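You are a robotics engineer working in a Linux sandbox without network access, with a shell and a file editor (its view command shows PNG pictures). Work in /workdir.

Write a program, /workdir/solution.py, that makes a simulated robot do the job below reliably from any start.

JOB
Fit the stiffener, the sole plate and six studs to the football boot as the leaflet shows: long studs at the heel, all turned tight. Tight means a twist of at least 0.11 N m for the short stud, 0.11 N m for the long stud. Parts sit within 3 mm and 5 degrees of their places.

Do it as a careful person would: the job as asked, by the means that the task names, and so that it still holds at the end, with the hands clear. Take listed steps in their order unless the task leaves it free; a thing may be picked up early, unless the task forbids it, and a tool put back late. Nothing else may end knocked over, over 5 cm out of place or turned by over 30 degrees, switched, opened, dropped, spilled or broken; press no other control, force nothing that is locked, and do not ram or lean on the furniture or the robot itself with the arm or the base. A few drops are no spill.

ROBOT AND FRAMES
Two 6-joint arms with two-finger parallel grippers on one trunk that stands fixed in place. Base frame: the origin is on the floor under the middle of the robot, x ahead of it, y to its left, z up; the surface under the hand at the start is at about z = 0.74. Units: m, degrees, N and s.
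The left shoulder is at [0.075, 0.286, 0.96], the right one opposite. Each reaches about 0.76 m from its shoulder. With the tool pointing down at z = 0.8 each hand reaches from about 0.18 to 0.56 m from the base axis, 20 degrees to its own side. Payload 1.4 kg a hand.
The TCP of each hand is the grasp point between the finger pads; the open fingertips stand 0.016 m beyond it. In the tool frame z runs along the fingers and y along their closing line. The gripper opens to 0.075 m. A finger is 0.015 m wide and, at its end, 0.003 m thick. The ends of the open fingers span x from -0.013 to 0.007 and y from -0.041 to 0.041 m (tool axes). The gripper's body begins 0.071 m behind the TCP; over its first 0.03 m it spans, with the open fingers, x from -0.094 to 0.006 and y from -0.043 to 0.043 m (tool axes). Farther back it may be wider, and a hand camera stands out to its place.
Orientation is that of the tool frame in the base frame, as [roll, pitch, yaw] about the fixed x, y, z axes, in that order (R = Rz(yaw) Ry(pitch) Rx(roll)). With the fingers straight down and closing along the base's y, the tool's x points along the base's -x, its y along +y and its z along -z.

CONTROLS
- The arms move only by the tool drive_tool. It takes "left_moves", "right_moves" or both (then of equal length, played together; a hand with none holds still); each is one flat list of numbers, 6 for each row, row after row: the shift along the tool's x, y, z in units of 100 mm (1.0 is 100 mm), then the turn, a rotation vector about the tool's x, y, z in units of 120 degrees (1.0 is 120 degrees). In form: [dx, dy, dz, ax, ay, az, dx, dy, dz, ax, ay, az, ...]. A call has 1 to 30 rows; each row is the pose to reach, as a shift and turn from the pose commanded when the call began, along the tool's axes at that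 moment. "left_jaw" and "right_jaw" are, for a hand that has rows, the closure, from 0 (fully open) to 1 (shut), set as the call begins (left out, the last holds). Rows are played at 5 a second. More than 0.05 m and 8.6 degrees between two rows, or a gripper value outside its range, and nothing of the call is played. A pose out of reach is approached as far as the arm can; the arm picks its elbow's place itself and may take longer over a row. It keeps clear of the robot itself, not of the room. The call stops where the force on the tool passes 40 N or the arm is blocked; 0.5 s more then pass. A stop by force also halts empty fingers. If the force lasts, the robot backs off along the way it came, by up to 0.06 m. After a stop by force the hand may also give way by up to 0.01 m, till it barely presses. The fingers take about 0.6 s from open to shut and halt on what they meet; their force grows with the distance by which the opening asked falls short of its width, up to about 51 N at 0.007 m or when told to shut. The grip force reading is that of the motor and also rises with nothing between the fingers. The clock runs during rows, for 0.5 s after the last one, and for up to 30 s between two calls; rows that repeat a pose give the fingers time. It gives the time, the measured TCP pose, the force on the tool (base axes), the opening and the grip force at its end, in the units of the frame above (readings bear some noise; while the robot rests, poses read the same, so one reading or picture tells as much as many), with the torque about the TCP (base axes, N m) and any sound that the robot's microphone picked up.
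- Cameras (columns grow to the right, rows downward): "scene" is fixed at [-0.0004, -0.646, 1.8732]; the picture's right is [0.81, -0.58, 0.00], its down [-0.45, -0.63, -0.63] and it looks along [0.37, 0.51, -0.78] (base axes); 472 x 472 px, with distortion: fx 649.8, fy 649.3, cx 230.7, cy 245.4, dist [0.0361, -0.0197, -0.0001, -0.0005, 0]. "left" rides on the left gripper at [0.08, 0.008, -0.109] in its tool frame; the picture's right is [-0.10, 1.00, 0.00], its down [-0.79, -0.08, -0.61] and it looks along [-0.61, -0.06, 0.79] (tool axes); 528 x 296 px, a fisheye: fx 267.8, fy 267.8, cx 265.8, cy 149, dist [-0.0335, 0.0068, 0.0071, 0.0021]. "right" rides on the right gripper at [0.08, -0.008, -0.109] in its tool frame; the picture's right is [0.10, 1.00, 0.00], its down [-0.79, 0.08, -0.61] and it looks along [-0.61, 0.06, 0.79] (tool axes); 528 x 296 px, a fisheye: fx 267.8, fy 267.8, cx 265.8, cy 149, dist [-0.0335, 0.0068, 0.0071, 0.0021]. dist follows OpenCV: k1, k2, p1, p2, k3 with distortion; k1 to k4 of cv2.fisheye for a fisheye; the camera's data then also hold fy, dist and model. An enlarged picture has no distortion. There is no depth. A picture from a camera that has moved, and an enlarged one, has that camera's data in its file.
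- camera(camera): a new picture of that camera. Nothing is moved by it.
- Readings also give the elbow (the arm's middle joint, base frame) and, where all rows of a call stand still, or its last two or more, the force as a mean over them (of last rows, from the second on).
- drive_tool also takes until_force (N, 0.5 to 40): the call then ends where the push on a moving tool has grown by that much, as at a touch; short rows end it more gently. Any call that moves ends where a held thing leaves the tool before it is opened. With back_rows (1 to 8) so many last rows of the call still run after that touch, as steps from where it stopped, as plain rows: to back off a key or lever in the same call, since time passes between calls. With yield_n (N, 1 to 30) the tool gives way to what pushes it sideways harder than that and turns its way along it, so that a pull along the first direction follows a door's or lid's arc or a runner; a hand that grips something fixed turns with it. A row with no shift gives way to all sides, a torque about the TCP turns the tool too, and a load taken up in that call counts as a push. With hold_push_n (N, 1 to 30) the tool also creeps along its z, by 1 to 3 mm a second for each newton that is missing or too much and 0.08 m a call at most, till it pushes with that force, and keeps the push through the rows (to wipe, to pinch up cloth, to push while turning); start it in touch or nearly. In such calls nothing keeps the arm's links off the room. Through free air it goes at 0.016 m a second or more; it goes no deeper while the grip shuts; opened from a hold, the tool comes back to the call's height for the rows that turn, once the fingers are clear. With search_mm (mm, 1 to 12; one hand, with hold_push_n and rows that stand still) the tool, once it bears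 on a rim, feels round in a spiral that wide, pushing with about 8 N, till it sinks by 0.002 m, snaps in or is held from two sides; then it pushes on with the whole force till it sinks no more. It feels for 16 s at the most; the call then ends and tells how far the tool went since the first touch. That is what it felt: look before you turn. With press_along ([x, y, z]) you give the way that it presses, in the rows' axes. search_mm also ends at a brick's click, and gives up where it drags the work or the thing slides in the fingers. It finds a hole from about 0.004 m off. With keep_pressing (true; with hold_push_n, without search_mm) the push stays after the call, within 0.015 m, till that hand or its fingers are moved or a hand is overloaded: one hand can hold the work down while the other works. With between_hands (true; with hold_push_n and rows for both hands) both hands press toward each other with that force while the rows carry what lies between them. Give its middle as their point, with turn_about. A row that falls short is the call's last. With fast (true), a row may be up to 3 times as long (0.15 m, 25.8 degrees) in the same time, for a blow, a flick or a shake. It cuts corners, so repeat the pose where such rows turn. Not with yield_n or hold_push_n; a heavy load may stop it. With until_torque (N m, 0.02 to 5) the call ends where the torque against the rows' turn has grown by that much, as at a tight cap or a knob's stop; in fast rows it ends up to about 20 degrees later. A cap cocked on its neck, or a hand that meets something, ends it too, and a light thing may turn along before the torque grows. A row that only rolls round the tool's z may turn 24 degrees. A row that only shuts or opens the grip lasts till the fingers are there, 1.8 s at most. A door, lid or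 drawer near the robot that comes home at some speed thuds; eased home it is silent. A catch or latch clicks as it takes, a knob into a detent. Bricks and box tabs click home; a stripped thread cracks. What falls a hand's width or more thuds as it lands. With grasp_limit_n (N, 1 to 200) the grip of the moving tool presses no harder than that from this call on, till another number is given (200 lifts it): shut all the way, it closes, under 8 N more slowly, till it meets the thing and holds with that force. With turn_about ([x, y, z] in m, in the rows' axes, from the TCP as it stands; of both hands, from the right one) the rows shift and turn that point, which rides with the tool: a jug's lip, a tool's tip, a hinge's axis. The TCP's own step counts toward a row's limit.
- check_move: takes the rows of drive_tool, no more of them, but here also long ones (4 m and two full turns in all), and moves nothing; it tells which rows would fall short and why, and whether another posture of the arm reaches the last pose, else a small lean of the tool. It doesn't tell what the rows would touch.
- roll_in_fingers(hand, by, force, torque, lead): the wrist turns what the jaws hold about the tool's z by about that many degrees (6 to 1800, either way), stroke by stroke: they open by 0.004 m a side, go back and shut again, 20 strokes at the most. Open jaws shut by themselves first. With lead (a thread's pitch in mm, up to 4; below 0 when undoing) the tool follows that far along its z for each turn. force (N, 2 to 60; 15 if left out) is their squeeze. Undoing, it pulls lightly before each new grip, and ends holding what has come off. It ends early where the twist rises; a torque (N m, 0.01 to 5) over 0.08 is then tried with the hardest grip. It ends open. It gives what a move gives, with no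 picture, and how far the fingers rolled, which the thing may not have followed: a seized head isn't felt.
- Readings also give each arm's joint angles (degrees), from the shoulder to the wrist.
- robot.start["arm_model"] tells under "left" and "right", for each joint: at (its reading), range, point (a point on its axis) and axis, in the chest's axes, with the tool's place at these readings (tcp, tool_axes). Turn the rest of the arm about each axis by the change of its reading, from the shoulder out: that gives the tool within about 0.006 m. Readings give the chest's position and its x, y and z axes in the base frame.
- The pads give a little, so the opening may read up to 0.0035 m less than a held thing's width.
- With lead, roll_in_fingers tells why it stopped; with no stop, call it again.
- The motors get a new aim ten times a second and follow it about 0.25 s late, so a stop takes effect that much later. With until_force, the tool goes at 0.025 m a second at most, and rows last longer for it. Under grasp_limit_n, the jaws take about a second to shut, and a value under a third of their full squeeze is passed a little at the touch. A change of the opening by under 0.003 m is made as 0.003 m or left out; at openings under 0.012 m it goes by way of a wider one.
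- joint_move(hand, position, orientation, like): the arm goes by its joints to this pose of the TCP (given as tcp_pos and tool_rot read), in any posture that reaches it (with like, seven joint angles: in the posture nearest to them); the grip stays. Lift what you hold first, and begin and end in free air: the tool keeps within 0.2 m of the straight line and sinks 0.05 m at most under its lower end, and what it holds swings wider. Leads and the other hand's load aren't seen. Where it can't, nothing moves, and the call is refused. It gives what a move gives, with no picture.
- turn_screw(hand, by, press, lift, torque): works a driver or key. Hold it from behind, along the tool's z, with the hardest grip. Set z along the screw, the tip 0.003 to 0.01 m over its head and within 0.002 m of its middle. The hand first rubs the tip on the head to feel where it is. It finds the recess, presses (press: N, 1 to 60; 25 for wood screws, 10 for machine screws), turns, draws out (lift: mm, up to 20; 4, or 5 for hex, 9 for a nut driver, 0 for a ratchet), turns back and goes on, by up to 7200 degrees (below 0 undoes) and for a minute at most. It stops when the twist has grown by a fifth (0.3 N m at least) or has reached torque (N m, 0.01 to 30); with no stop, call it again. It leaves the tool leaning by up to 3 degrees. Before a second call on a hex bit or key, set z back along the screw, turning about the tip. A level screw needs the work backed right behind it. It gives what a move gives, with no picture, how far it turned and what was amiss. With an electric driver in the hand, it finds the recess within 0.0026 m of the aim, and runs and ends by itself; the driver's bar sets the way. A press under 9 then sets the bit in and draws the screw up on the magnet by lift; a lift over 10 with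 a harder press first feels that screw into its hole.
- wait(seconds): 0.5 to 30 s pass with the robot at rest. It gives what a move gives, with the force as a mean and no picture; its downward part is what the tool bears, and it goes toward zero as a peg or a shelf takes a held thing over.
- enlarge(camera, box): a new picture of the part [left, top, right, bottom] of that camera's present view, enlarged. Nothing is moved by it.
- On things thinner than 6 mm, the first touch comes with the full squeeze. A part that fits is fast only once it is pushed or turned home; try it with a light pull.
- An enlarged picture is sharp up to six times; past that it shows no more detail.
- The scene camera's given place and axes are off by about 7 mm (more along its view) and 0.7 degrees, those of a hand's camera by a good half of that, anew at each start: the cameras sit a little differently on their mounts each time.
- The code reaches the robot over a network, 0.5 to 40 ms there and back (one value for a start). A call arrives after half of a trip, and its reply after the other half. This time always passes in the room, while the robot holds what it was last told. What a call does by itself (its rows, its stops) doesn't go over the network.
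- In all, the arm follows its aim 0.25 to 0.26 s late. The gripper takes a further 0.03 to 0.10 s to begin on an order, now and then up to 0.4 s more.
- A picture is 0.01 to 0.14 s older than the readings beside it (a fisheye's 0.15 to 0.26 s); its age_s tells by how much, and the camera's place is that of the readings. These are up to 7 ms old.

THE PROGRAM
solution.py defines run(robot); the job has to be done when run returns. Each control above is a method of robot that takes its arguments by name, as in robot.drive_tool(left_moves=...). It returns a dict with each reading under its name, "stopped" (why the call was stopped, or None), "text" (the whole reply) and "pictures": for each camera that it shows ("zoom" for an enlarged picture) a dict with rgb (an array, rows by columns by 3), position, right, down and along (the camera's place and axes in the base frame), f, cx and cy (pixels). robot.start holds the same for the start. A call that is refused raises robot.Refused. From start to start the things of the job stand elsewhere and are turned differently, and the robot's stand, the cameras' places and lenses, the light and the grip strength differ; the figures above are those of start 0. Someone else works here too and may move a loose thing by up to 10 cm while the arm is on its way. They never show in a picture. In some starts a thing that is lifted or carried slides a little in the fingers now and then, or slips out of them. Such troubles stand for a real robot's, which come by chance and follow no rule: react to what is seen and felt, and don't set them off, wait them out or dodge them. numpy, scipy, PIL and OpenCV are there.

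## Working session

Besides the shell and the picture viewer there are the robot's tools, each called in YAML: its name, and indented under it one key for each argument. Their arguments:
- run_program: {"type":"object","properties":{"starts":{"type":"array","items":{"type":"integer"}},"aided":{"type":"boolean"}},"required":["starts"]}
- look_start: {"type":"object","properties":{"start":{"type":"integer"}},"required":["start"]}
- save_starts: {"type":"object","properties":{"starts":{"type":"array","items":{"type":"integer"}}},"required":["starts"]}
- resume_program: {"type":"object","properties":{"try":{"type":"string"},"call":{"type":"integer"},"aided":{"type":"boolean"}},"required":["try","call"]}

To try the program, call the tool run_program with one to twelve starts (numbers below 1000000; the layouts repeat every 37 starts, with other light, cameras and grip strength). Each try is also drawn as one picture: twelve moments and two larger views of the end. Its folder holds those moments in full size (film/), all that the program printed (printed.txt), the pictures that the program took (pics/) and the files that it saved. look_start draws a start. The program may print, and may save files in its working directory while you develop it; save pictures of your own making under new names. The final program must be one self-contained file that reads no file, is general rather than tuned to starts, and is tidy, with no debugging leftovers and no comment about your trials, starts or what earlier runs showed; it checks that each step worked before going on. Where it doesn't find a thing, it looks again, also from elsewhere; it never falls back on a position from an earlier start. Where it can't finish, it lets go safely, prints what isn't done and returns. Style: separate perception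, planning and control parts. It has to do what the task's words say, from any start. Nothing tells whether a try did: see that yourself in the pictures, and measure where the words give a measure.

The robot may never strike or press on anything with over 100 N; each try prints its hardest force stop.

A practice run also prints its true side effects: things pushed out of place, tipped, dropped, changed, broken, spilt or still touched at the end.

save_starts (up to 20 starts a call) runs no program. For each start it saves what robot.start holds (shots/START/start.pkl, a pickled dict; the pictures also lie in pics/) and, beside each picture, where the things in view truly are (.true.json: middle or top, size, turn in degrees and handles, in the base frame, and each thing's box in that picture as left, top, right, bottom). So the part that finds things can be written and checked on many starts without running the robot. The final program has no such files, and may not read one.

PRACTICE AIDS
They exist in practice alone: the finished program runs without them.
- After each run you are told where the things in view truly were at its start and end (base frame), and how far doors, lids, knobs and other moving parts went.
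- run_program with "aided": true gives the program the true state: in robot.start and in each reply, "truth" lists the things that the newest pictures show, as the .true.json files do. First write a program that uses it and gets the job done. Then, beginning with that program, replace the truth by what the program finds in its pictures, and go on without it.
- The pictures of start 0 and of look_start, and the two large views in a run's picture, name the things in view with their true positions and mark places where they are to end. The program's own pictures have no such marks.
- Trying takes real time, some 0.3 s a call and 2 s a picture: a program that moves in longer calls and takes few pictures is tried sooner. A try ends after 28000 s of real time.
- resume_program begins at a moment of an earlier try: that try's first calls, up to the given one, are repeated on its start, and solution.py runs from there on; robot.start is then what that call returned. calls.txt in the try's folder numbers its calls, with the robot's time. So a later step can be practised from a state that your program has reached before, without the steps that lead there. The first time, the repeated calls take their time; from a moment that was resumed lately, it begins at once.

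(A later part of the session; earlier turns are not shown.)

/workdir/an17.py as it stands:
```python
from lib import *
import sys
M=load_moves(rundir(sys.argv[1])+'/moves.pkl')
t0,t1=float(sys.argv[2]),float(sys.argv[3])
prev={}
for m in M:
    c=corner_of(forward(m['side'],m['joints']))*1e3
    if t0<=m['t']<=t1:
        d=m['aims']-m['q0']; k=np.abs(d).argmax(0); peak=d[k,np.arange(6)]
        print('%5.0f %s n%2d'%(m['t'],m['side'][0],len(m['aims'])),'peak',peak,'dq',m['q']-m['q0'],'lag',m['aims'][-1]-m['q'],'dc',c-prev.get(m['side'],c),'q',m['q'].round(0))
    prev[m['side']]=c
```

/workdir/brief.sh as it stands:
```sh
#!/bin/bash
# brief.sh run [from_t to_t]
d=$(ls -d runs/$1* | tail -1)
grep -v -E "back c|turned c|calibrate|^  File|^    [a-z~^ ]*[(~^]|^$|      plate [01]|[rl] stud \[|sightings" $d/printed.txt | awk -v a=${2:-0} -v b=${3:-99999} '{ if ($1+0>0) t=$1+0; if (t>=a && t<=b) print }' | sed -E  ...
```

```bash
cd /workdir && ./brief.sh 031_start0 1960 2600 | head -150
```

```text
 1966  790     step 0.22 c [3.37 0.42 3.41] hd -4.0 gap 0.0136 50.9 M [0.09, 0.09, 0.33]
 1967  791     step 0.30 c [3.41 0.32 3.42] hd -6.9 gap 0.0136 50.4 M [0.1, -0.09, 0.41]
 1971  795 standing (-0.5 0.2 0.2 | -0.0 0.0 84.8) 0.0
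CHECKPOINT step8 795
 1979  799   o184 r stud block [ 408.45 -257.94  740.22] yaw 101.8 tilt 0.5 0.94 144
 1979  800   o185 r hex [ 442.7  -301.75  758.6 ] yaw 134.3 tilt 0.5 0.00 0
 1979  800 transfer 0 40 14.3317 56 hex 32.5
 1982  802   o186 r stud block [ 408.81 -258.59  739.87] yaw 101.8 tilt 0.5 0.91 163
 1982  802 approach (7.0 -7.8 7.0 | 0.0 0.0 -0.5) 40.8369
 1994  809   o187 r stud block [ 408.86 -258.41  739.79] yaw 101.9 tilt 0.5 0.91 154
 1994  809 approach (0.9 -5.8 -1.0 | 0.0 0.0 -0.0) 38.423
 2006  816   o188 r stud block [ 408.89 -258.66  739.85] yaw 101.9 tilt 0.5 0.90 154
 2006  816 approach (2.1 -5.6 0.1 | 0.0 0.0 -0.4) 38.6094
 2018  823   o189 r stud block [ 408.58 -258.55  739.65] yaw 101.8 tilt 0.6 0.94 167
 2018  823 approach (7.6 -4.2 6.1 | 0.0 0.0 0.2) 39.6015
 2030  830   o190 r stud block [ 408.62 -258.83  739.64] yaw 101.8 tilt 0.5 0.91 158
 2030  830 approach (4.6 -2.9 1.1 | 0.0 0.0 1.0) 38.3321
 2044  837 gap 0.0133
CHECKPOINT held4 838
 2054  842 hover miss [-7.45 -5.92 -0.44] (7.3 5.9 4.7 | -1.8 -1.0 145.0) model (9.0 6.6 5.7 | -0.7 -0.7 145.7)
 2066  849 hover miss [  3.72  -7.7  -13.68] (-3.9 7.5 18.0 | -2.5 -3.3 148.1) model (-2.6 7.9 19.9 | -1.6 -2.8 148.8)
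 2076  856 hover miss [  5.8   -6.   -15.43] (-6.0 5.7 19.7 | -2.1 -4.8 149.2) model (-4.6 6.5 21.5 | -1.0 -4.4 150.0)
 2087  863 hover miss [ 0.45 -7.17 -0.11] (-0.7 6.9 4.4 | -2.0 -5.0 150.5) model (-0.5 7.2 6.7 | -1.1 -5.1 150.3)
 2098  870 hover miss [  5.88  -5.66 -17.31] (-6.3 5.4 21.6 | -5.1 -6.0 152.4) model (-4.2 6.5 23.2 | -3.4 -5.8 152.6)
 2110  877 hover miss [  4.27  -5.09 -14.51] (-4.7 4.7 18.8 | -4.7 -8.0 152.6) model (-2.9 5.4 19.2 | -2.6 -7.7 153.0)
 2118  884 hover miss [-0.5  -7.04 -0.21] (0.2 6.6 4.5 | -3.6 -7.7 154.1) model (0.5 7.1 5.4 | -1.9 -8.0 153.2)
 2134  891 pressed model (3.3 13.1 4.7 | -6.9 -7.6 155.8)
Trouble: a pose is out of reach of the right arm.
    arm.swing(arm.tool, (arm.tool @ held)[:3, 3], 0, -FIRST_TURN, 4)
    way = [self.joints_for(level(place, angle) @ shift(*-place) @ tool) for angle in angles]
    raise Trouble("a pose is out of reach of the %s arm" % self.side)
 2134  891 snapshot o205 0.0745 0.0133
CHECKPOINT held4 899
 2156  903 hover miss [-11.48  -6.97  -0.48] (11.3 7.0 4.8 | -3.6 -0.0 146.0) model (11.7 7.6 4.5 | -1.0 -0.4 145.7)
 2168  911 hover miss [ 2.84 -3.31  0.05] (-2.9 3.2 4.3 | -0.8 -1.4 146.1) model (-2.7 3.3 4.4 | -0.5 -1.1 146.3)
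 2179  918 hover miss [  9.21  -8.16 -19.41] (-9.3 7.9 23.7 | -0.2 -3.6 148.1) model (-7.5 9.1 24.4 | -0.6 -2.9 147.8)
 2189  925 hover miss [ 2.24 -4.04 -8.53] (-2.4 3.7 12.8 | -1.0 -5.0 149.3) model (-0.4 4.8 13.0 | -1.5 -4.3 149.2)
 2200  932 hover miss [  4.54  -5.41 -12.45] (-4.9 5.1 16.7 | -3.7 -6.5 152.1) model (-2.8 6.3 17.4 | -4.0 -5.7 151.9)
 2210  939 hover miss [  3.92  -6.1  -11.34] (-4.2 5.7 15.6 | -2.7 -7.3 152.1) model (-2.2 7.1 15.8 | -2.7 -6.6 152.1)
 2221  946 hover miss [ 1.76 -2.64 -5.24] (-2.0 2.2 9.5 | -2.6 -7.8 152.8) model (0.0 3.6 9.6 | -2.4 -7.4 152.7)
 2235  953 pressed model (-2.9 12.9 5.2 | -5.9 -8.3 155.6)
Trouble: a pose is out of reach of the right arm.
    arm.swing(arm.tool, (arm.tool @ held)[:3, 3], 0, -FIRST_TURN, 4)
    way = [self.joints_for(level(place, angle) @ shift(*-place) @ tool) for angle in angles]
    raise Trouble("a pose is out of reach of the %s arm" % self.side)
 2235  953 snapshot o220 0.0745 0.0133
CHECKPOINT held4 961
 2258  965 hover miss [-11.74  -8.84  -0.41] (11.6 8.8 4.7 | -1.3 -1.2 146.0) model (12.4 9.2 4.4 | -0.9 -0.9 145.7)
 2272  973 hover miss [ 3.27 -4.42 -8.44] (-3.4 4.2 12.7 | -1.4 -3.4 147.1) model (-1.6 4.9 12.9 | -1.4 -2.7 146.4)
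 2282  980 hover miss [-3.68 -9.61 -0.46] (3.5 9.4 4.8 | -1.6 -3.7 146.4) model (5.0 10.1 5.0 | -0.6 -3.3 146.4)
 2292  987 hover miss [-0.49 -1.29  1.75] (0.6 1.1 2.5 | 2.6 -2.8 142.7) model (0.4 1.8 3.8 | 0.2 -2.7 146.5)
 2302  994 hover miss [-0.58 -1.24  2.28] (0.7 1.1 2.0 | 1.7 -1.4 143.4) model (-0.1 1.3 3.2 | 0.2 -1.9 146.1)
 2312 1001 hover miss [ 0.33 -0.99  1.25] (-0.4 0.9 3.0 | -0.6 -0.9 145.8) model (-0.1 1.4 3.9 | -0.9 -1.0 145.9)
 2320 1008 hover miss [ 0.32 -0.99  1.22] (-0.4 1.0 3.1 | -0.7 -0.8 145.3) model (-0.3 0.9 3.6 | -1.0 -0.8 145.6)
 2331 1015 pressed model (0.3 1.8 3.6 | -1.6 0.1 144.8)
 2336 1018 pulled 0.6905
CHECKPOINT started4 1021
 2349 1024 standing (-0.8 0.7 3.6 | 0.1 0.0 115.8) 3.0
 2363 1031 standing (-0.7 0.1 3.6 | 0.0 0.1 30.9) 3.3667
 2425 1046 standing (-0.8 0.4 3.5 | -0.0 0.0 32.3) 2.5667
 2487 1061 standing (-0.9 0.1 2.8 | 0.0 0.0 32.3) 2.5667
 2549 1076 standing (-0.8 -0.5 1.1 | 0.1 0.1 31.5) 1.8568
```

```bash
cd /workdir && ./brief.sh 031_start8 1700 2600 | head -150; tail -25 runs/031_start6/printed.txt | cut -c1-200; tail -25 runs/031_start9/printed.txt | cut -c1-200
```

```text
 1702  695 hover miss [ 0.56 -0.56 -5.07] (-0.6 0.6 9.4 | 0.1 -0.0 144.9) model (0.5 -1.5 9.9 | 0.2 -0.2 145.1)
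 1706  697 pressed model (-0.1 -1.3 3.6 | 0.0 0.1 145.2)
 1711  700 pulled 0.677
CHECKPOINT started5 703
 1723  706 standing (-0.7 0.6 3.5 | -0.0 0.0 115.3) 3.0
 1736  713 standing (-0.7 0.2 3.5 | -0.0 -0.0 32.8) 3.3384
 1795  728 standing (-0.7 0.2 2.6 | -0.0 -0.0 33.5) 2.5667
 1855  743 standing (-0.7 0.1 1.7 | -0.0 -0.0 34.4) 1.6843
 1920  758 standing (-0.7 -0.3 0.9 | 0.0 0.0 33.5) 0.7348
 1978  770 the left arm was stopped (stopped in row 17 (left hand): the torque grew by the amount asked; the commanded pose is now the measured one)
 1981  772     step 0.13 c [1.43 2.11 0.45] hd -55.7 gap 0.0133 52.3 M [0.03, 0.19, 0.24]
 1982  773     step 0.23 c [1.42 2.09 0.45] hd -58.6 gap 0.0133 51.8 M [0.07, 0.16, 0.34]
 1990  777     step 0.24 c [4.76 0.05 7.56] hd -1.4 gap 0.0133 51.9 M [-0.13, 0.36, 0.35]
 1991  778     step 0.28 c [5.17 0.63 7.45] hd -4.7 gap 0.0133 51.7 M [0.09, 0.23, 0.39]
 1995  782 standing (-0.7 0.2 0.2 | -0.0 0.0 88.0) 0.0
CHECKPOINT step8 782
 2003  786   o179 r stud block [ 509.3  -284.97  735.4 ] yaw 98.4 tilt 0.7 0.91 145
 2003  787   o180 r hex [ 541.07 -330.57  753.18] yaw 125.9 tilt 0.7 0.00 0
 2003  787 transfer 0 40 5.9206 57 hex 27.5
 2006  789   o181 r stud block [ 509.08 -284.65  735.26] yaw 98.2 tilt 0.9 0.91 161
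 2006  789 approach (7.9 -5.3 6.7 | 0.0 0.0 -0.6) 40.9914
 2018  796   o182 r stud block [ 509.29 -284.43  735.41] yaw 98.2 tilt 0.8 0.87 148
 2018  796 approach (5.0 -1.3 -2.3 | 0.0 0.0 0.2) 40.2215
 2030  803   o183 r stud block [ 509.41 -284.85  735.26] yaw 98.2 tilt 0.9 0.89 151
 2030  803 approach (2.3 -2.9 2.0 | 0.0 0.0 -0.1) 35.8256
 2040  810   o184 r stud block [ 509.27 -285.01  735.37] yaw 98.2 tilt 0.9 0.89 154
 2040  810 approach (3.6 -0.9 1.7 | 0.0 0.0 0.2) 37.119
 2050  817   o185 r stud block [ 509.18 -284.39  735.34] yaw 98.3 tilt 0.8 0.88 151
 2050  817 approach (2.4 -2.1 2.9 | 0.0 0.0 0.1) 37.4932
 2062  824 gap 0.0133
CHECKPOINT held4 825
 2073  830 hover miss [ -2.72 -12.22 -10.39] (2.7 12.1 14.7 | -0.2 -1.8 144.9) model (3.8 11.2 14.9 | 1.1 -1.8 146.6)
 2085  837 hover miss [  8.04  -8.23 -15.7 ] (-8.2 8.2 20.0 | -2.4 -1.2 146.6) model (-5.9 7.6 19.9 | -1.0 -0.7 147.9)
 2095  844 hover miss [  5.42  -7.42 -11.57] (-5.6 7.3 15.9 | -1.7 -2.2 148.1) model (-4.3 6.2 16.1 | -0.6 -1.7 148.5)
 2105  851 hover miss [  2.31 -11.51 -16.59] (-2.4 11.3 20.9 | -0.8 -2.9 147.8) model (-1.3 9.7 20.6 | 0.5 -2.8 148.5)
 2116  858 hover miss [ 3.63 -3.21 -7.63] (-3.7 2.9 11.9 | -0.6 -4.4 150.1) model (-2.1 2.3 12.0 | -0.1 -3.5 149.2)
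 2126  865 hover miss [  5.84  -7.88 -10.12] (-6.1 7.7 14.4 | -3.9 -4.0 150.5) model (-4.4 6.2 14.1 | -2.5 -3.0 149.9)
Trouble: the right arm was stopped (out of reach).
    self.play(aims + aims[-1:] * hold, gap, **options)
    _play(self, aims, gap, **options)
    raise Stopped("the %s arm was stopped (%s)" % (self.side, cause))
 2135  871 snapshot o198 0.075 0.0133
CHECKPOINT held4 879
 2158  883 hover miss [  0.98  -5.21 -10.78] (-1.0 5.1 15.1 | 1.0 -1.7 146.2) model (-1.2 3.3 15.6 | 1.8 -1.3 147.0)
 2171  890 hover miss [ 0.38 -1.35 -6.71] (-0.4 1.3 11.0 | -0.3 -1.1 147.0) model (-0.6 -0.8 11.7 | 0.7 -0.7 147.4)
 2178  895 hover miss [ 0.92 -0.28 -4.89] (-1.0 0.2 9.2 | -0.7 -1.0 147.7) model (-0.6 -1.5 9.7 | 0.5 -0.6 147.5)
 2188  901 hover miss [-0.14 -1.15 -4.84] (0.1 1.1 9.1 | -0.7 -1.1 147.5) model (-0.2 -1.0 9.9 | 0.5 -0.7 147.5)
 2200  908 hover miss [ 0.85 -0.27 -4.84] (-0.9 0.2 9.1 | -0.8 -1.1 148.0) model (-1.3 -1.9 9.8 | 0.5 -0.7 147.6)
 2207  913 hover miss [ 0.98 -0.16 -4.8 ] (-1.0 0.1 9.1 | -0.8 -1.1 147.9) model (-1.0 -1.9 9.8 | 0.5 -0.7 147.6)
 2209  916 hover miss [ 0.06 -0.97 -4.81] (-0.1 0.9 9.1 | -0.7 -1.1 147.4) model (-0.4 -1.2 9.8 | 0.5 -0.7 147.5)
 2224  923 pressed model (-2.3 -4.1 4.0 | 0.1 -0.3 147.9)
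 2229  926 pulled 2.8522
CHECKPOINT started4 929
 2241  932 standing (-0.9 0.2 2.9 | 0.1 0.0 119.7) 3.0
 2252  937 standing (-0.8 0.5 3.7 | 0.0 0.1 29.8) 2.7513
 2313  952 standing (-0.8 0.3 3.7 | -0.0 -0.0 31.3) 2.5667
 2373  967 standing (-0.9 0.0 2.4 | -0.0 -0.0 32.5) 2.5667
 2434  982 standing (-0.7 -0.6 1.2 | 0.1 0.1 30.4) 1.4607
 2504  996 the left arm was stopped (stopped in row 16 (left hand): the torque grew by the amount asked; the commanded pose is now the measured one)
 2506  998     step 0.15 c [0.49 0.74 0.35] hd -52.2 gap 0.0134 52.0 M [0.17, 0.3, 0.25]
 2508  999     step 0.29 c [0.51 0.79 0.14] hd -55.6 gap 0.0134 52.4 M [-0.01, -0.14, 0.39]
 2509 1000     step 0.20 c [0.87 0.76 0.27] hd -58.2 gap 0.0134 51.3 M [0.01, 0.01, 0.3]
 2513 1004 standing (-1.1 0.8 -0.2 | -0.0 -0.0 31.5) 0.0
CHECKPOINT step9 1004
All parts are fitted and tight.
Trouble: a pose is out of reach of the right arm.
  File "solution.py", line 1149, in travel
    self.move(*route(self.side, self.tool, goal), pace=pace, gap=gap)
    ~~~~~~~~~^^^^^^^^^^^^^^^^^^^^^^^^^^^^^^^^^^^^^^^^^^^^^^^^^^^^^^^^
  File "solution.py", line 1138, in move
    self.move_joints([self.joints_for(tool) for tool in tools], pace, gap, hold, **options)
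                      ~~~~~~~~~~~~~~~^^^^^^
  File "solution.py", line 1074, in joints_for
    raise Trouble("a pose is out of reach of the %s arm" % self.side)

  260  237 snapshot o100 0.0748 0.0751
  275  249   o101 r spot stud block [ 393.89 -228.88  739.65] yaw 60.0 tilt 0.5 1.00 133
  275  250 stock {0: True, 1: False, 2: False, 3: True, 4: False, 5: False}
Trouble: a pose is out of reach of the right arm.
  File "solution.py", line 1149, in travel
    self.move(*route(self.side, self.tool, goal), pace=pace, gap=gap)
    ~~~~~~~~~^^^^^^^^^^^^^^^^^^^^^^^^^^^^^^^^^^^^^^^^^^^^^^^^^^^^^^^^
  File "solution.py", line 1138, in move
    self.move_joints([self.joints_for(tool) for tool in tools], pace, gap, hold, **options)
                      ~~~~~~~~~~~~~~~^^^^^^
  File "solution.py", line 1074, in joints_for
    raise Trouble("a pose is out of reach of the %s arm" % self.side)

  275  250 snapshot o102 0.0748 0.0751
Not done: the short stud no. 1, the short stud no. 2, the short stud no. 3, the short stud no. 4, the long stud no. 5, the long stud no. 6.
  207  202   o101 l spot sole plate [299.23 201.37 742.75] yaw -86.4 tilt 0.8 1.00 330
Trouble: a pose is out of reach of the left arm.
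  File "solution.py", line 1149, in travel
    self.move(*route(self.side, self.tool, goal), pace=pace, gap=gap)
    ~~~~~~~~~^^^^^^^^^^^^^^^^^^^^^^^^^^^^^^^^^^^^^^^^^^^^^^^^^^^^^^^^
  File "solution.py", line 1138, in move
    self.move_joints([self.joints_for(tool) for tool in tools], pace, gap, hold, **options)
                      ~~~~~~~~~~~~~~~^^^^^^
  File "solution.py", line 1074, in joints_for
    raise Trouble("a pose is out of reach of the %s arm" % self.side)

  207  202 snapshot o102 0.0749 0.0749
  217  213   o104 l spot sole plate [299.2  201.99 742.26] yaw -86.3 tilt 0.8 1.00 330
Trouble: a pose is out of reach of the left arm.
  File "solution.py", line 1149, in travel
    self.move(*route(self.side, self.tool, goal), pace=pace, gap=gap)
    ~~~~~~~~~^^^^^^^^^^^^^^^^^^^^^^^^^^^^^^^^^^^^^^^^^^^^^^^^^^^^^^^^
  File "solution.py", line 1138, in move
    self.move_joints([self.joints_for(tool) for tool in tools], pace, gap, hold, **options)
                      ~~~~~~~~~~~~~~~^^^^^^
  File "solution.py", line 1074, in joints_for
    raise Trouble("a pose is out of reach of the %s arm" % self.side)

  217  213 snapshot o105 0.0749 0.0749
Not done: the sole plate, the short stud no. 1, the short stud no. 2, the short stud no. 3, the short stud no. 4, the long stud no. 5, the long stud no. 6.
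```

```bash
cd /workdir && python an17.py 031_start8 1640 1730 | cut -c1-230; echo; python an17.py 031_start8 1970 2090 | cut -c1-230
```

```text
 1640 r n 3 peak [ 0.45  0.85 -0.59  1.23 -2.19  3.87] dq [ 0.18  0.07 -0.05  0.17 -0.41  1.2 ] lag [ 0.26  0.78 -0.55  1.06 -1.78  2.67] dc [-0.57  1.06 -0.2 ] q [ 36.  37.  78.  35. -20.  32.]
 1642 r n 3 peak [ 0.57  2.08 -2.74  3.01 -3.31  5.85] dq [ 0.37  1.06 -1.97  2.4  -1.87  4.01] lag [ 0.2   1.03 -0.77  0.61 -1.44  1.84] dc [ 0.06  0.22 -0.01] q [ 36.  38.  76.  37. -22.  36.]
 1643 r n 3 peak [ 0.04 -0.07 -0.28 -0.02 -0.36  0.29] dq [-0.01 -0.04 -0.01  0.01 -0.01  0.1 ] lag [ 0.05 -0.03 -0.27 -0.03 -0.35  0.19] dc [-0.   -0.03  0.05] q [ 36.  38.  76.  37. -22.  36.]
 1646 r n13 peak [ -8.18  -6.78  11.69 -14.53  37.2  -57.82] dq [ -8.04  -4.02   8.15  -9.88  36.58 -57.21] lag [-0.14  1.14 -0.95  0.72  0.62 -0.62] dc [-0.24 -1.64 -1.79] q [ 28.  34.  84.  28.  14. -22.]
 1648 r n 6 peak [-0.14  1.14 -0.95  0.72  0.62 -0.62] dq [ 0.01 -0.02  0.01  0.02  0.11 -0.2 ] lag [-0.15  1.16 -0.96  0.71  0.51 -0.42] dc [-0.09  0.18  0.14] q [ 28.  34.  84.  28.  14. -22.]
 1649 r n 3 peak [ 0.83 -1.13  0.22 -1.42 -2.97  3.89] dq [ 0.51 -0.16  0.02 -0.16 -1.39  2.1 ] lag [ 0.33 -0.98  0.2  -1.26 -1.58  1.79] dc [-0.24 -0.    0.35] q [ 29.  34.  84.  27.  13. -20.]
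 1650 r n 3 peak [ 0.73 -1.73  1.36 -2.1  -3.46  4.67] dq [ 0.41 -0.46  0.81 -1.   -1.8   2.6 ] lag [ 0.32 -1.27  0.55 -1.1  -1.66  2.07] dc [-0.05  0.11  0.16] q [ 29.  34.  85.  26.  11. -17.]
 1652 r n 3 peak [ 0.04 -0.07 -0.28 -0.02 -0.36  0.29] dq [-0.02  0.07 -0.01  0.01  0.09 -0.  ] lag [ 0.07 -0.13 -0.27 -0.03 -0.45  0.29] dc [ 0.11  0.11 -0.11] q [ 29.  34.  85.  26.  11. -17.]
 1653 r n 3 peak [ 0.07 -0.13 -0.27 -0.03 -0.45  0.29] dq [-0.01 -0.01  0.01  0.01 -0.   -0.  ] lag [ 0.08 -0.13 -0.28 -0.04 -0.45  0.29] dc [-0.   -0.01  0.02] q [ 29.  34.  85.  26.  11. -17.]
 1654 r n 5 peak [ 0.04 -4.2  -0.28 -0.04 -0.24  0.27] dq [-0.08 -3.1  -0.02 -0.01  0.11  0.  ] lag [ 0.09 -1.1  -0.26 -0.03 -0.14  0.26] dc [ 3.59  1.88 26.5 ] q [ 29.  31.  85.  26.  11. -17.]
 1657 l n 9 peak [ 23.52   8.56 -12.13  17.26 -14.1   24.18] dq [ 22.87   7.89 -11.15  16.96 -12.81  23.4 ] lag [ 0.65  0.67 -0.98  0.3  -1.29  0.77] dc [ 47.06 135.63  -3.42] q [  1.  13. 100.  39. -40.  47.]
 1658 l n 3 peak [ 0.36 -0.31 -0.16 -0.39 -0.52  0.42] dq [-0.13 -0.05 -0.06  0.16 -0.02  0.19] lag [ 0.49 -0.26 -0.1  -0.55 -0.5   0.24] dc [-0.22 -0.03  0.31] q [  1.  13. 100.  39. -40.  47.]
 1662 r n18 peak [-27.64 -23.84  41.56 -42.53 -11.72  16.4 ] dq [-27.48  -7.54  41.18 -41.62 -10.89  15.6 ] lag [-0.09  0.9   0.38 -0.91 -0.48  0.51] dc [   3.12 -255.51  -94.03] q [  1.  23. 126. -15.   1.  -1.]
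 1665 r n 9 peak [ -1.65   6.83  12.54 -24.8    5.11  -4.18] dq [ -1.4    5.74  11.84 -23.68   4.4   -3.5 ] lag [-0.18  1.09  0.13 -1.12  0.36 -0.38] dc [-17.07  -0.74 -39.34] q [ -0.  29. 138. -39.   5.  -5.]
 1666 r n 4 peak [-0.18  2.91 -0.28 -0.05  0.33 -0.29] dq [-0.02  1.26 -0.01 -0.11  0.09 -0.  ] lag [-0.15 -0.43 -0.27  0.06  0.24 -0.29] dc [-4.01  0.1  -8.84] q [ -0.  30. 138. -39.   5.  -5.]
 1668 r n 7 peak [-0.5  -3.11 -0.28  1.99  0.33 -0.29] dq [-0.17 -0.7   0.03  0.41  0.01  0.  ] lag [-0.17  0.2  -0.31 -0.14  0.32 -0.3 ] dc [ 1.   -1.22  3.83] q [ -0.  29. 138. -39.   5.  -5.]
 1670 r n 4 peak [-0.17  1.79 -0.28 -0.05  0.33 -0.28] dq [-0.01  0.1  -0.   -0.   -0.   -0.  ] lag [-0.16  0.2  -0.28 -0.05  0.34 -0.28] dc [-0.3  -0.1  -0.64] q [ -0.  30. 138. -39.   5.  -5.]
 1671 r n 4 peak [-0.16  1.71 -0.28 -0.05  0.32 -0.29] dq [-0.04  0.   -0.   -0.    0.08 -0.  ] lag [-0.12  0.17 -0.28 -0.05  0.24 -0.28] dc [-0.01 -0.1  -0.01] q [ -0.  30. 138. -39.   5.  -5.]
 1672 r n 4 peak [-0.12  1.93 -0.28 -0.05  0.33 -0.29] dq [0.02 0.07 0.05 0.01 0.01 0.  ] lag [-0.14  0.1  -0.33 -0.07  0.32 -0.3 ] dc [-0.62  0.03 -0.73] q [ -0.  30. 138. -39.   5.  -5.]
 1674 r n 4 peak [-0.14  1.93 -0.28 -1.57  0.33 -0.28] dq [ 0.01  0.02 -0.01 -0.    0.    0.  ] lag [-0.15  0.09 -0.27 -0.38  0.33 -0.29] dc [-0.1   0.02 -0.17] q [ -0.  30. 138. -39.   5.  -5.]
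 1676 r n 6 peak [-0.15  0.09 -0.27 -0.38  0.33 -0.29] dq [-0.03  0.    0.01 -0.09  0.09 -0.  ] lag [-0.12  0.09 -0.29 -0.28  0.24 -0.28] dc [0.13 0.27 0.13] q [ -0.  30. 138. -39.   5.  -5.]
 1678 r n 8 peak [ -0.11 -10.27  -2.05  10.78   0.31  -0.28] dq [ 0.1  -9.37 -1.13 10.1  -0.06  0.01] lag [-0.2  -0.9  -0.91  0.68  0.37 -0.28] dc [ 2.12  0.04 43.18] q [ -0.  20. 137. -29.   5.  -5.]
 1684 r n29 peak [ 36.51  28.39 -80.22  51.59  11.15  -9.18] dq [ 36.34  27.   -73.27  44.57   9.57  -8.61] lag [ 0.17  1.4   0.35 -0.92 -0.67 -0.58] dc [ 64.9  390.37 107.16] q [ 36.  47.  64.  16.  15. -14.]
 1686 r n 5 peak [ 0.15  3.75 -2.11  1.84  0.7  -0.43] dq [ 0.01  2.06 -0.29  0.72  0.21  0.  ] lag [ 0.13  1.69 -1.82  1.12  0.5  -0.29] dc [ -2.89  -1.64 -21.74] q [ 36.  49.  63.  17.  15. -13.]
 1688 r n 8 peak [ 0.52  2.64 -0.31  2.    0.33 -0.29] dq [ 0.06  0.23 -0.02  0.38 -0.01 -0.  ] lag [ 0.32  0.31 -0.3  -0.1   0.35 -0.28] dc [-1.75 -0.68 -3.92] q [ 36.  50.  63.  17.  15. -14.]
 1690 r n 7 peak [ 0.54  2.33 -0.31 -1.46  0.29 -0.29] dq [ 0.23  0.02 -0.02 -0.52  0.   -0.  ] lag [ 0.14  0.25 -0.29  0.35  0.29 -0.29] dc [-0.3   3.26  1.26] q [ 36.  50.  63.  17.  15. -14.]
 1693 r n10 peak [-0.76  2.51 -0.31  2.18  0.31 -0.29] dq [-0.49  0.04  0.04  0.43  0.    0.  ] lag [-0.12  0.22 -0.36  0.    0.3  -0.3 ] dc [ 0.15 -2.68 -1.73] q [ 36.  50.  63.  17.  15. -14.]
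 1695 r n 9 peak [ 0.68  2.52 -0.31 -0.07  0.31 -0.29] dq [ 0.32  0.06 -0.    0.01  0.01  0.  ] lag [ 0.21  0.15 -0.31 -0.08  0.3  -0.29] dc [-0.27  0.14 -0.67] q [ 36.  50.  63.  17.  15. -13.]
 1697 r n 7 peak [ 0.45  0.03 -0.31 -0.07  0.33 -0.28] dq [ 0.01 -0.   -0.01 -0.01  0.   -0.  ] lag [ 0.28  0.03 -0.3  -0.06  0.33 -0.28] dc [ 0.02 -0.   -0.  ] q [ 36.  50.  63.  17.  15. -13.]
 1699 r n 7 peak [ 0.53  0.03 -0.31 -0.07  0.33 -0.28] dq [ 0.11 -0.01  0.02  0.02 -0.02 -0.  ] lag [ 0.24  0.03 -0.33 -0.09  0.36 -0.28] dc [-0.85  0.92 -0.04] q [ 36.  50.  63.  17.  15. -14.]
 1702 r n 9 peak [-0.62  0.03 -0.31 -0.07  0.27 -0.29] dq [-0.35  0.02 -0.01 -0.02  0.01  0.  ] lag [-0.14  0.   -0.3  -0.05  0.26 -0.3 ] dc [ 0.33 -0.4  -0.19] q [ 36.  50.  63.  17.  15. -14.]
 1704 r n 7 peak [-0.1   2.11 -0.31 -0.07  0.3  -0.29] dq [ 0.08  0.61 -0.02 -0.22 -0.01 -0.  ] lag [-0.19  1.5  -0.29  0.15  0.3  -0.29] dc [-0.01  0.05 -5.26] q [ 36.  50.  63.  17.  15. -14.]
 1706 r n 6 peak [-0.14  2.96  0.86  3.62 -0.26 -0.28] dq [-0.01  0.2   0.03  0.03  0.1   0.2 ] lag [-0.04  2.76  0.83  3.59 -0.36 -0.48] dc [ 0.18  0.46 -1.06] q [ 36.  51.  63.  17.  15. -13.]
 1708 r n 7 peak [  6.33   2.49   4.84   3.54 -27.81  24.34] dq [  6.15  -0.5    0.91  -0.69 -26.78  23.6 ] lag [ 0.18  2.99 -0.19  4.23 -1.02  0.74] dc [-1.41  1.15 -0.1 ] q [ 42.  50.  64.  16. -12.  10.]
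 1709 r n 4 peak [ 0.11  1.51 -0.31  2.08 -0.69  0.51] dq [-0.12 -0.06 -0.21 -0.02 -0.1   0.2 ] lag [ 0.17  0.09 -0.11 -0.05 -0.25  0.09] dc [ 0.17 -0.28  0.29] q [ 42.  50.  64.  16. -12.  11.]
 1711 r n 7 peak [-0.03 -1.96 -0.31 -0.07 -0.36  0.29] dq [-0.03 -0.13  0.    0.01 -0.11 -0.  ] lag [ 0.01 -1.82 -0.31 -0.08 -0.25  0.29] dc [ 0.13 -0.09  0.68] q [ 42.  50.  64.  16. -12.  10.]
 1712 r n 3 peak [-0.05  0.03 -0.31 -0.07 -0.36  0.28] dq [-0.07  0.09  0.03  0.03  0.01  0.1 ] lag [ 0.02 -0.06 -0.34 -0.1  -0.36  0.18] dc [-0.11  0.04 -0.26] q [ 42.  50.  64.  16. -12.  11.]
 1713 r n 3 peak [ 0.02 -0.06 -0.34 -0.1  -0.36  0.18] dq [ 0.02 -0.01  0.01  0.01  0.    0.  ] lag [ 0.   -0.05 -0.35 -0.11 -0.37  0.18] dc [-0.07 -0.03  0.02] q [ 42.  50.  64.  16. -12.  11.]
 1715 r n 6 peak [-0.08 -3.52 -0.34 -0.1  -0.34  0.27] dq [-0.06 -1.93 -0.02 -0.04 -0.01 -0.1 ] lag [-0.02 -1.58 -0.28 -0.03 -0.29  0.37] dc [ 1.99  1.51 20.05] q [ 42.  48.  64.  16. -12.  10.]
 1720 r n21 peak [-57.5  -46.33  28.37  59.02  13.31 -12.44] dq [-57.44 -45.53  27.7   58.59  12.91 -12.  ] lag [-0.06 -0.8   0.67  0.43  0.39 -0.45] dc [-217.36 -475.87  107.79] q [-15.   2.  92.  75.   1.  -1.]
 1723 l n11 peak [-21.85  20.78 -26.02 -13.17  33.03 -40.6 ] dq [-21.99  20.04 -17.57 -12.3   32.41 -39.  ] lag [ 0.13  0.74  0.06 -0.87  0.62 -0.11] dc [  74.38 -121.65  -55.91] q [-21.  33.  82.  27.  -7.   8.]
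 1724 l n 5 peak [ 0.16  3.13 -2.36  2.19  0.67 -1.46] dq [-0.01  2.16 -0.63  1.29  0.3  -0.8 ] lag [ 0.17  0.97 -1.73  0.9   0.37 -0.66] dc [ -4.03   1.77 -17.61] q [-21.  35.  81.  28.  -7.   8.]
 1726 l n 4 peak [ 0.17  1.82 -0.22 -2.71  0.12 -0.17] dq [ 0.    0.32  0.01 -0.5   0.    0.  ] lag [ 0.17 -0.41 -0.23 -0.34  0.11 -0.17] dc [ 0.86 -0.27 -2.6 ] q [-21.  36.  81.  27.  -7.   8.]
 1727 l n 4 peak [ 0.17 -3.16 -0.22 -0.34  0.12 -0.17] dq [ 0.01 -0.02  0.    0.01  0.    0.  ] lag [ 0.16 -0.48 -0.22 -0.35  0.11 -0.17] dc [0.01 0.02 0.04] q [-21.  36.  81.  27.  -7.   8.]
 1728 l n 4 peak [ 0.16 -3.31 -0.22 -0.34  0.12 -0.17] dq [-0.02 -0.22 -0.01 -0.   -0.01 -0.  ] lag [ 0.18 -0.26 -0.21 -0.34  0.12 -0.17] dc [ 0.29 -0.21  1.97] q [-21.  36.  81.  27.  -7.   8.]

 1971 l n13 peak [ -7.88  -5.01   7.65 -10.7   37.43 -58.23] dq [ -7.98  -1.7    3.28  -4.37  36.81 -57.3 ] lag [ 0.1   0.97 -1.57  0.91  0.63 -0.94] dc [-0.85 -1.42 -0.62] q [-26.  38.  78.  32.  16. -27.]
 1978 l n17 peak [  8.4   -3.79   5.11  -6.67 -37.87  57.98] dq [  7.68   1.43  -2.77   3.56 -35.61  54.5 ] lag [ 0.73  1.39 -2.07  1.97 -2.26  3.48] dc [0.64 0.83 0.37] q [-18.  39.  75.  35. -19.  28.]
 1980 l n 6 peak [-0.01 -0.01  0.01  0.01 -0.    0.2 ] dq [ 0.01 -0.03  0.04 -0.05 -0.   -0.1 ] lag [-0.02  0.02 -0.03  0.06 -0.    0.3 ] dc [-0.1   0.05  0.02] q [-18.  39.  75.  35. -19.  27.]
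 1981 l n 3 peak [ 0.69  1.53 -2.32  2.28 -2.47  4.02] dq [ 0.43  0.58 -1.01  1.2  -1.12  1.89] lag [ 0.26  0.95 -1.31  1.08 -1.35  2.12] dc [ 0.6   1.47 -0.16] q [-18.  40.  74.  36. -21.  29.]
 1982 l n 3 peak [ 0.48  1.81 -2.94  3.05 -2.89  5.28] dq [ 0.24  0.86 -1.67  2.   -1.38  3.1 ] lag [ 0.25  0.94 -1.27  1.05 -1.51  2.18] dc [-0.01 -0.01  0.  ] q [-18.  41.  72.  38. -22.  32.]
 1983 l n 3 peak [ 0.36 -0.31 -0.22 -0.34 -0.52  0.42] dq [ 0.03 -0.05 -0.02  0.01  0.    0.  ] lag [ 0.33 -0.26 -0.2  -0.34 -0.53  0.42] dc [ 0.   -0.08  0.05] q [-18.  41.  72.  38. -22.  32.]
 1986 l n13 peak [ -7.85  -6.28   9.76 -12.91  36.69 -56.97] dq [ -7.55  -4.08   6.61  -8.6   36.19 -56.09] lag [-0.3   1.62 -1.51  1.34  0.5  -0.88] dc [3.29 0.88 6.75] q [-25.  37.  79.  30.  14. -24.]
 1988 l n 6 peak [-0.3   1.62 -1.51  1.34  0.5  -0.88] dq [-0.08  0.12 -0.23  0.06 -0.1  -0.3 ] lag [-0.22  1.5  -1.28  1.28  0.6  -0.57] dc [ 0.53 -1.5   0.35] q [-25.  37.  79.  30.  14. -24.]
 1990 l n 3 peak [ 0.06 -0.16  1.97 -2.08 -2.48  3.55] dq [ 0.12 -0.21  0.37 -0.52 -0.79  1.2 ] lag [-0.06  0.05  1.6  -1.56 -1.69  2.35] dc [-0.48 -1.35 -0.17] q [-25.  37.  79.  29.  13. -23.]
 1991 l n 3 peak [ 1.03 -1.25  2.31 -2.45 -3.56  5.23] dq [ 0.75 -0.72  1.42 -1.71 -2.22  3.19] lag [ 0.28 -0.52  0.89 -0.74 -1.34  2.03] dc [ 0.41  0.58 -0.12] q [-24.  36.  80.  28.  11. -20.]
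 1992 l n 3 peak [ 0.36 -0.31 -0.22 -0.34 -0.52  0.42] dq [ 0.03 -0.01 -0.01 -0.01  0.01  0.1 ] lag [ 0.33 -0.3  -0.21 -0.33 -0.53  0.32] dc [0.03 0.15 0.1 ] q [-24.  36.  80.  28.  11. -20.]
 1993 l n 3 peak [ 0.33 -0.3  -0.21 -0.33 -0.53  0.32] dq [-0.    0.01 -0.   -0.01 -0.2  -0.  ] lag [ 0.34 -0.3  -0.2  -0.32 -0.33  0.32] dc [-0.22 -0.65 -0.09] q [-24.  36.  80.  28.  11. -20.]
 1995 l n 5 peak [ 0.34 -4.22 -0.22 -0.35 -0.51  0.4 ] dq [ 0.14 -2.66 -0.04  0.08 -0.38  0.01] lag [ 0.2  -1.56 -0.18 -0.42 -0.13  0.39] dc [ 3.06 -1.19 23.43] q [-24.  33.  80.  28.  11. -19.]
 1998 l n15 peak [ 25.98 -29.57  29.59   9.79 -51.89  67.74] dq [ 25.68 -28.27  28.4    8.78 -51.3   67.09] lag [ 0.29 -1.3  -0.13  1.01 -0.59  0.65] dc [-111.41  121.35   53.63] q [  2.   5. 109.  37. -41.  48.]
 2000 l n 3 peak [ 0.32 -0.33 -0.22 -0.28 -0.48  0.41] dq [-0.01  0.05 -0.    0.02 -0.01 -0.01] lag [ 0.33 -0.38 -0.22 -0.3  -0.46  0.42] dc [-0.28 -0.12 -0.04] q [  2.   5. 109.  37. -41.  48.]
 2003 r n16 peak [ 11.83  30.9   18.78 -83.31  -1.11   0.61] dq [ 11.23  30.99  17.09 -82.39  -0.79   0.4 ] lag [ 0.54 -0.09  1.69 -0.92 -0.08  0.21] dc [ 234.96   34.04 -201.59] q [ -4.  33. 109.  -8.   0.  -1.]
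 2006 r n10 peak [-1.76  4.62  3.48  3.78  8.51 -9.64] dq [-1.81  4.22  1.65 -2.36  7.4  -9.  ] lag [ 0.12  0.4   1.83 -1.13  0.76 -0.35] dc [-14.57   3.13 -38.07] q [ -6.  38. 111. -10.   8. -10.]
 2009 r n12 peak [ 1.11  2.74 -0.29  3.11  0.33 -0.29] dq [ 0.4   1.08 -1.04  1.37 -0.01 -0.  ] lag [ 0.54 -0.79  0.74 -0.44  0.34 -0.29] dc [-1.88  1.07 -6.72] q [ -6.  39. 110.  -9.   8. -10.]
 2010 r n 4 peak [ 0.36 -1.64 -0.32  2.95  0.29 -0.27] dq [-0.08 -0.03 -0.93  2.49  0.01  0.  ] lag [ 0.45 -1.61  0.61  0.46  0.28 -0.27] dc [-3.21  0.43 -0.32] q [ -6.  39. 109.  -6.   8. -10.]
 2013 r n10 peak [ 0.99 -2.84 -0.29  2.93  0.33 -0.29] dq [ 0.11  0.03 -0.85  1.23 -0.03 -0.01] lag [ 0.64 -0.37  0.56 -0.34  0.37 -0.28] dc [ 0.93 -0.12  1.99] q [ -6.  39. 108.  -5.   8. -10.]
 2015 r n 9 peak [ 1.09 -2.71 -0.29  2.79  0.24 -0.29] dq [ 0.32  0.05 -0.95  0.97  0.01 -0.2 ] lag [ 0.46 -0.17  0.66 -0.09  0.23 -0.1 ] dc [2.9  2.47 2.75] q [ -5.  39. 107.  -4.   8. -10.]
 2017 r n 4 peak [ 0.46  2.2  -0.29  2.81  0.26 -0.29] dq [ 0.01  0.99 -1.13  1.37 -0.   -0.  ] lag [ 0.46 -0.85  0.83 -0.48  0.26 -0.29] dc [-1.28  0.17 -5.16] q [ -5.  40. 106.  -3.   8. -10.]
 2018 r n 5 peak [-0.61 -3.2   6.83 -8.62  1.12  0.66] dq [-0.52 -1.12  5.03 -7.77  0.53  0.01] lag [-0.09 -2.08  1.8  -0.85  0.59  0.65] dc [-0.54 -0.18 -1.31] q [ -6.  39. 111. -10.   8. -10.]
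 2020 r n 4 peak [-0.07 -1.83 -0.25  2.85  0.28 -0.32] dq [-0.02  0.02 -0.84  2.03 -0.01 -0.  ] lag [-0.05 -1.85  0.59  0.82  0.29 -0.32] dc [-1.85  0.13  0.06] q [ -6.  39. 110.  -8.   8. -10.]
 2021 r n 4 peak [-0.05 -3.77 -0.23  2.62  0.32 -0.27] dq [-0.06 -0.33 -0.95  1.17 -0.02 -0.11] lag [ 0.01 -0.32  0.72 -0.27  0.34 -0.16] dc [ 3.11 -1.01  5.46] q [ -6.  38. 109.  -7.   8. -10.]
 2024 r n10 peak [ 1.15  0.01 -0.23  2.51  0.25 -0.29] dq [ 0.27  0.04 -0.69  1.1  -0.01  0.1 ] lag [ 0.57 -0.04  0.46 -0.2   0.26 -0.39] dc [ 0.35 -0.45  1.13] q [ -6.  38. 108.  -6.   8. -10.]
 2026 r n 8 peak [ 1.05  1.9  -0.23  2.46  0.22  0.01] dq [ 0.28  0.9  -0.93  1.2   0.03  0.01] lag [ 0.42 -0.77  0.7  -0.3   0.18 -0.  ] dc [-1.36  2.69 -5.17] q [ -5.  39. 107.  -5.   8. -10.]
 2028 r n10 peak [-0.71 -3.74 -0.23  2.37  0.31  0.03] dq [-0.74 -0.13 -1.22  0.99 -0.01 -0.  ] lag [ 0.16 -0.43  0.99 -0.1   0.32  0.03] dc [ 4.81 -4.36  5.52] q [ -6.  39. 106.  -4.   8. -10.]
 2030 r n 4 peak [ 0.67 -0.32 -0.26  3.36  0.25  0.02] dq [ 0.28  0.06 -0.57  2.81 -0.11 -0.  ] lag [ 0.39 -0.38  0.31  0.55  0.36  0.02] dc [-7.51  0.72 -2.85] q [ -6.  39. 106.  -1.   8. -10.]
 2032 r n 6 peak [  0.37  -2.62   7.03 -10.06   0.21   0.85] dq [-0.07 -0.67  4.81 -8.5   0.01  0.  ] lag [ 0.4  -1.95  2.22 -1.56 -0.1   0.85] dc [ 2.17 -0.16 -3.05] q [ -6.  39. 110. -10.   8. -10.]
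 2034 r n 9 peak [ 1.17 -4.02 -0.17  2.41 -0.02  0.02] dq [ 0.27 -0.48 -0.96  0.84 -0.    0.  ] lag [ 0.57 -0.11  0.79  0.02 -0.02  0.02] dc [5.63 1.04 7.76] q [ -6.  38. 109.  -9.   8. -10.]
 2036 r n 5 peak [ 0.27  0.65  0.3   3.2  -0.04  0.02] dq [-0.2   0.32 -0.73  2.68 -0.   -0.  ] lag [ 0.18  0.33  0.54  0.53 -0.03  0.02] dc [-6.37  1.03 -4.18] q [ -6.  38. 109.  -6.   8. -10.]
 2037 r n 4 peak [ 0.18  1.5  -0.17  2.41 -0.04  0.02] dq [-0.01  0.61 -0.6   1.   -0.   -0.  ] lag [ 0.18 -0.53  0.43 -0.27 -0.04  0.02] dc [-2.22  0.21 -4.17] q [ -6.  39. 108.  -5.   8. -10.]
 2038 r n 4 peak [ 0.18 -3.75 -0.17  2.12 -0.05  0.02] dq [-0.03 -0.11 -0.49  0.61  0.03  0.01] lag [ 0.21 -0.32  0.32 -0.02 -0.08  0.01] dc [ 1.48 -0.16  2.29] q [ -6.  39. 108.  -4.   8. -10.]
 2040 r n 4 peak [ 0.21 -3.44 -0.17  2.46  0.03  0.04] dq [ 0.02  0.   -0.55  0.87  0.   -0.  ] lag [ 0.2  -0.15  0.38 -0.14  0.02  0.04] dc [ 0.3  -0.04  1.13] q [ -6.  39. 107.  -4.   8. -10.]
 2041 r n 4 peak [ 0.2   0.01 -0.17  2.48  0.04  0.04] dq [ 0.03  0.02 -0.8   1.09 -0.03 -0.01] lag [ 0.17 -0.01  0.63 -0.37  0.06  0.05] dc [ 1.11 -0.09  1.95] q [ -6.  39. 106.  -3.   8. -10.]
 2043 r n 6 peak [ 0.09 -2.34  6.52 -8.77 -0.05  0.79] dq [-0.14 -0.44  4.45 -7.47  0.02  0.01] lag [ 0.07 -1.9   2.07 -1.31 -0.08  0.78] dc [-0.19 -0.52 -4.84] q [ -6.  38. 111. -10.   8. -10.]
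 2044 r n 4 peak [ 0.07 -4.38 -0.11  2.55  0.03  0.04] dq [ 0.02 -0.62 -0.73  1.07 -0.03 -0.01] lag [ 0.05  0.02  0.63 -0.26  0.06  0.05] dc [ 3.44 -0.31  7.16] q [ -6.  38. 110.  -9.   8. -10.]
 2046 r n 4 peak [ 0.05  1.51 -0.11  2.52 -0.07  0.01] dq [-0.08  0.57 -0.83  1.19  0.01  0.  ] lag [ 0.13 -0.3   0.72 -0.42 -0.08  0.01] dc [-0.93 -0.51 -2.89] q [ -6.  38. 109.  -8.   8. -10.]
 2048 r n10 peak [ 1.27 -3.58 -0.11  2.43 -0.05  0.01] dq [ 0.38  0.03 -0.78  1.01 -0.07  0.01] lag [ 0.55 -0.2   0.67 -0.24  0.02  0.01] dc [1.4  0.46 1.73] q [ -6.  38. 108.  -7.   8. -10.]
 2050 r n 5 peak [ 0.26 -0.08  0.27  2.78 -0.28  0.04] dq [-0.32 -0.01 -0.53  2.45 -0.01  0.  ] lag [ 0.3   0.05  0.4   0.33 -0.27  0.04] dc [-5.93  0.34 -2.  ] q [ -6.  38. 108.  -4.   8. -10.]
 2052 r n10 peak [ 1.35  1.34 -0.11  1.51 -0.29  0.04] dq [ 0.54  0.49 -0.85  0.47 -0.22 -0.01] lag [ 0.44 -0.22  0.74 -0.25 -0.07  0.04] dc [ 2.35  1.38 -0.64] q [ -5.  39. 107.  -4.   8. -10.]
 2054 r n 4 peak [ 0.44  0.01 -0.11  2.4  -0.36  0.02] dq [ 0.01 -0.02 -0.49  1.01 -0.19  0.  ] lag [ 0.43  0.03  0.38 -0.25 -0.16  0.02] dc [-0.65 -0.4   0.7 ] q [ -5.  39. 106.  -3.   7. -10.]
 2055 r n 6 peak [ 0.26 -2.32  6.42 -8.6   1.08  0.97] dq [-0.2  -0.49  4.52 -7.59  0.2   0.4 ] lag [ 0.12 -1.84  1.9  -1.01  0.88  0.57] dc [-0.07  0.26 -4.54] q [ -6.  38. 111. -10.   8. -10.]
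 2057 r n 4 peak [ 0.12 -4.45 -0.04  2.44  0.26  0.29] dq [ 0.01 -0.75 -0.92  1.08 -0.1  -0.1 ] lag [ 0.11  0.13  0.88 -0.27  0.36  0.39] dc [ 5.13 -0.3   9.18] q [ -6.  38. 110.  -9.   8. -10.]
 2058 r n 5 peak [-0.06  1.47  0.41  2.72  0.14  0.17] dq [-0.08  1.06 -0.52  2.09  0.01  0.  ] lag [ 0.02  0.41  0.46  0.63 -0.09 -0.06] dc [ -8.05   0.95 -10.11] q [ -6.  39. 110.  -7.   8. -10.]
 2060 r n 4 peak [ 0.02 -4.19 -0.04  2.01 -0.02 -0.02] dq [-0.02 -0.3  -0.66  0.94 -0.    0.  ] lag [ 0.04 -0.23  0.62 -0.4  -0.02 -0.02] dc [ 1.63 -0.4   3.6 ] q [ -6.  38. 109.  -6.   8. -10.]
 2062 r n 6 peak [ 0.04 -0.23  0.62 -0.4  -0.02 -0.02] dq [-0.01 -0.02  0.01 -0.   -0.01 -0.  ] lag [ 0.05 -0.21  0.6  -0.39 -0.01 -0.02] dc [ 0.03 -0.09  0.15] q [ -6.  38. 109.  -6.   8. -10.]
 2064 r n 8 peak [-0.09 -6.7  -2.9   8.01 -0.04 -0.02] dq [-0.17 -4.28 -3.43  7.7   0.01  0.  ] lag [ 0.08 -2.43  0.53  0.32 -0.06 -0.02] dc [ 5.94 -2.05 37.15] q [ -6.  34. 105.   1.   8. -10.]
 2071 r n33 peak [ 45.65  18.66 -58.94  40.88   5.34  -5.55] dq [ 44.79  18.47 -57.23  36.25   3.29  -5.5 ] lag [ 0.86  0.19  1.78 -1.14 -0.42 -0.05] dc [-27.98 432.99 107.62] q [ 39.  53.  48.  38.  11. -16.]
 2073 r n 5 peak [ 0.86  2.79 -1.6   1.69  1.06  1.31] dq [ 0.06  2.66 -2.36  1.61  0.21  0.2 ] lag [0.8  0.13 0.77 0.09 0.85 1.1 ] dc [ -0.2    0.14 -15.5 ] q [ 39.  55.  46.  39.  11. -15.]
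 2077 r n14 peak [ 1.79  1.32 -0.04  2.28  0.29  0.29] dq [ 0.72  1.07 -2.04  1.77 -0.02 -0.11] lag [ 0.72 -0.87  1.99 -1.04  0.31  0.39] dc [-6.04  5.41 -1.92] q [ 40.  56.  44.  41.  11. -15.]
 2079 r n 8 peak [ 1.14  0.82 -0.04  1.98  0.23 -0.04] dq [ 0.02  0.86 -2.25  1.68  0.01  0.01] lag [ 0.74 -0.79  2.21 -0.95  0.22 -0.05] dc [0.29 0.59 2.22] q [ 40.  57.  42.  43.  11. -15.]
 2081 r n 8 peak [ 1.23  0.87 -0.04  1.77  0.26 -0.02] dq [ 0.06  1.08 -2.67  1.69 -0.01 -0.2 ] lag [ 0.73 -0.79  2.62 -0.97  0.27  0.18] dc [0.84 1.43 2.5 ] q [ 40.  58.  39.  44.  11. -16.]
 2083 r n 7 peak [ 1.22  1.08 -0.04  1.77  0.22 -0.29] dq [-0.03  1.41 -2.56  1.68 -0.   -0.1 ] lag [ 0.8  -0.94  2.51 -0.95  0.23 -0.19] dc [ 0.49  0.24 -1.72] q [ 40.  60.  36.  46.  11. -16.]
 2085 r n 8 peak [ 1.34  0.76 -0.04  1.77  0.21 -0.29] dq [ 0.14  1.7  -4.2   2.5   0.01 -0.3 ] lag [ 0.72 -1.42  4.15 -1.77  0.2   0.  ] dc [0.87 2.15 3.81] q [ 40.  61.  32.  49.  11. -16.]
 2087 r n 5 peak [ 0.3   1.72  2.02  3.01  0.23 -0.29] dq [-0.63  3.53 -4.89  5.09 -0.01 -0.2 ] lag [ 0.5  -1.81  4.78 -2.08  0.23 -0.09] dc [ -4.59  -8.81 -15.61] q [ 39.  65.  27.  54.  11. -16.]
 2089 r n 6 peak [  0.54 -11.4   21.53 -15.41   0.22  -0.29] dq [ -0.01  -8.5   17.91 -13.69  -0.    -0.1 ] lag [ 0.54 -2.89  3.62 -1.72  0.2  -0.19] dc [2.67 1.97 0.77] q [ 39.  56.  45.  40.  11. -16.]
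```

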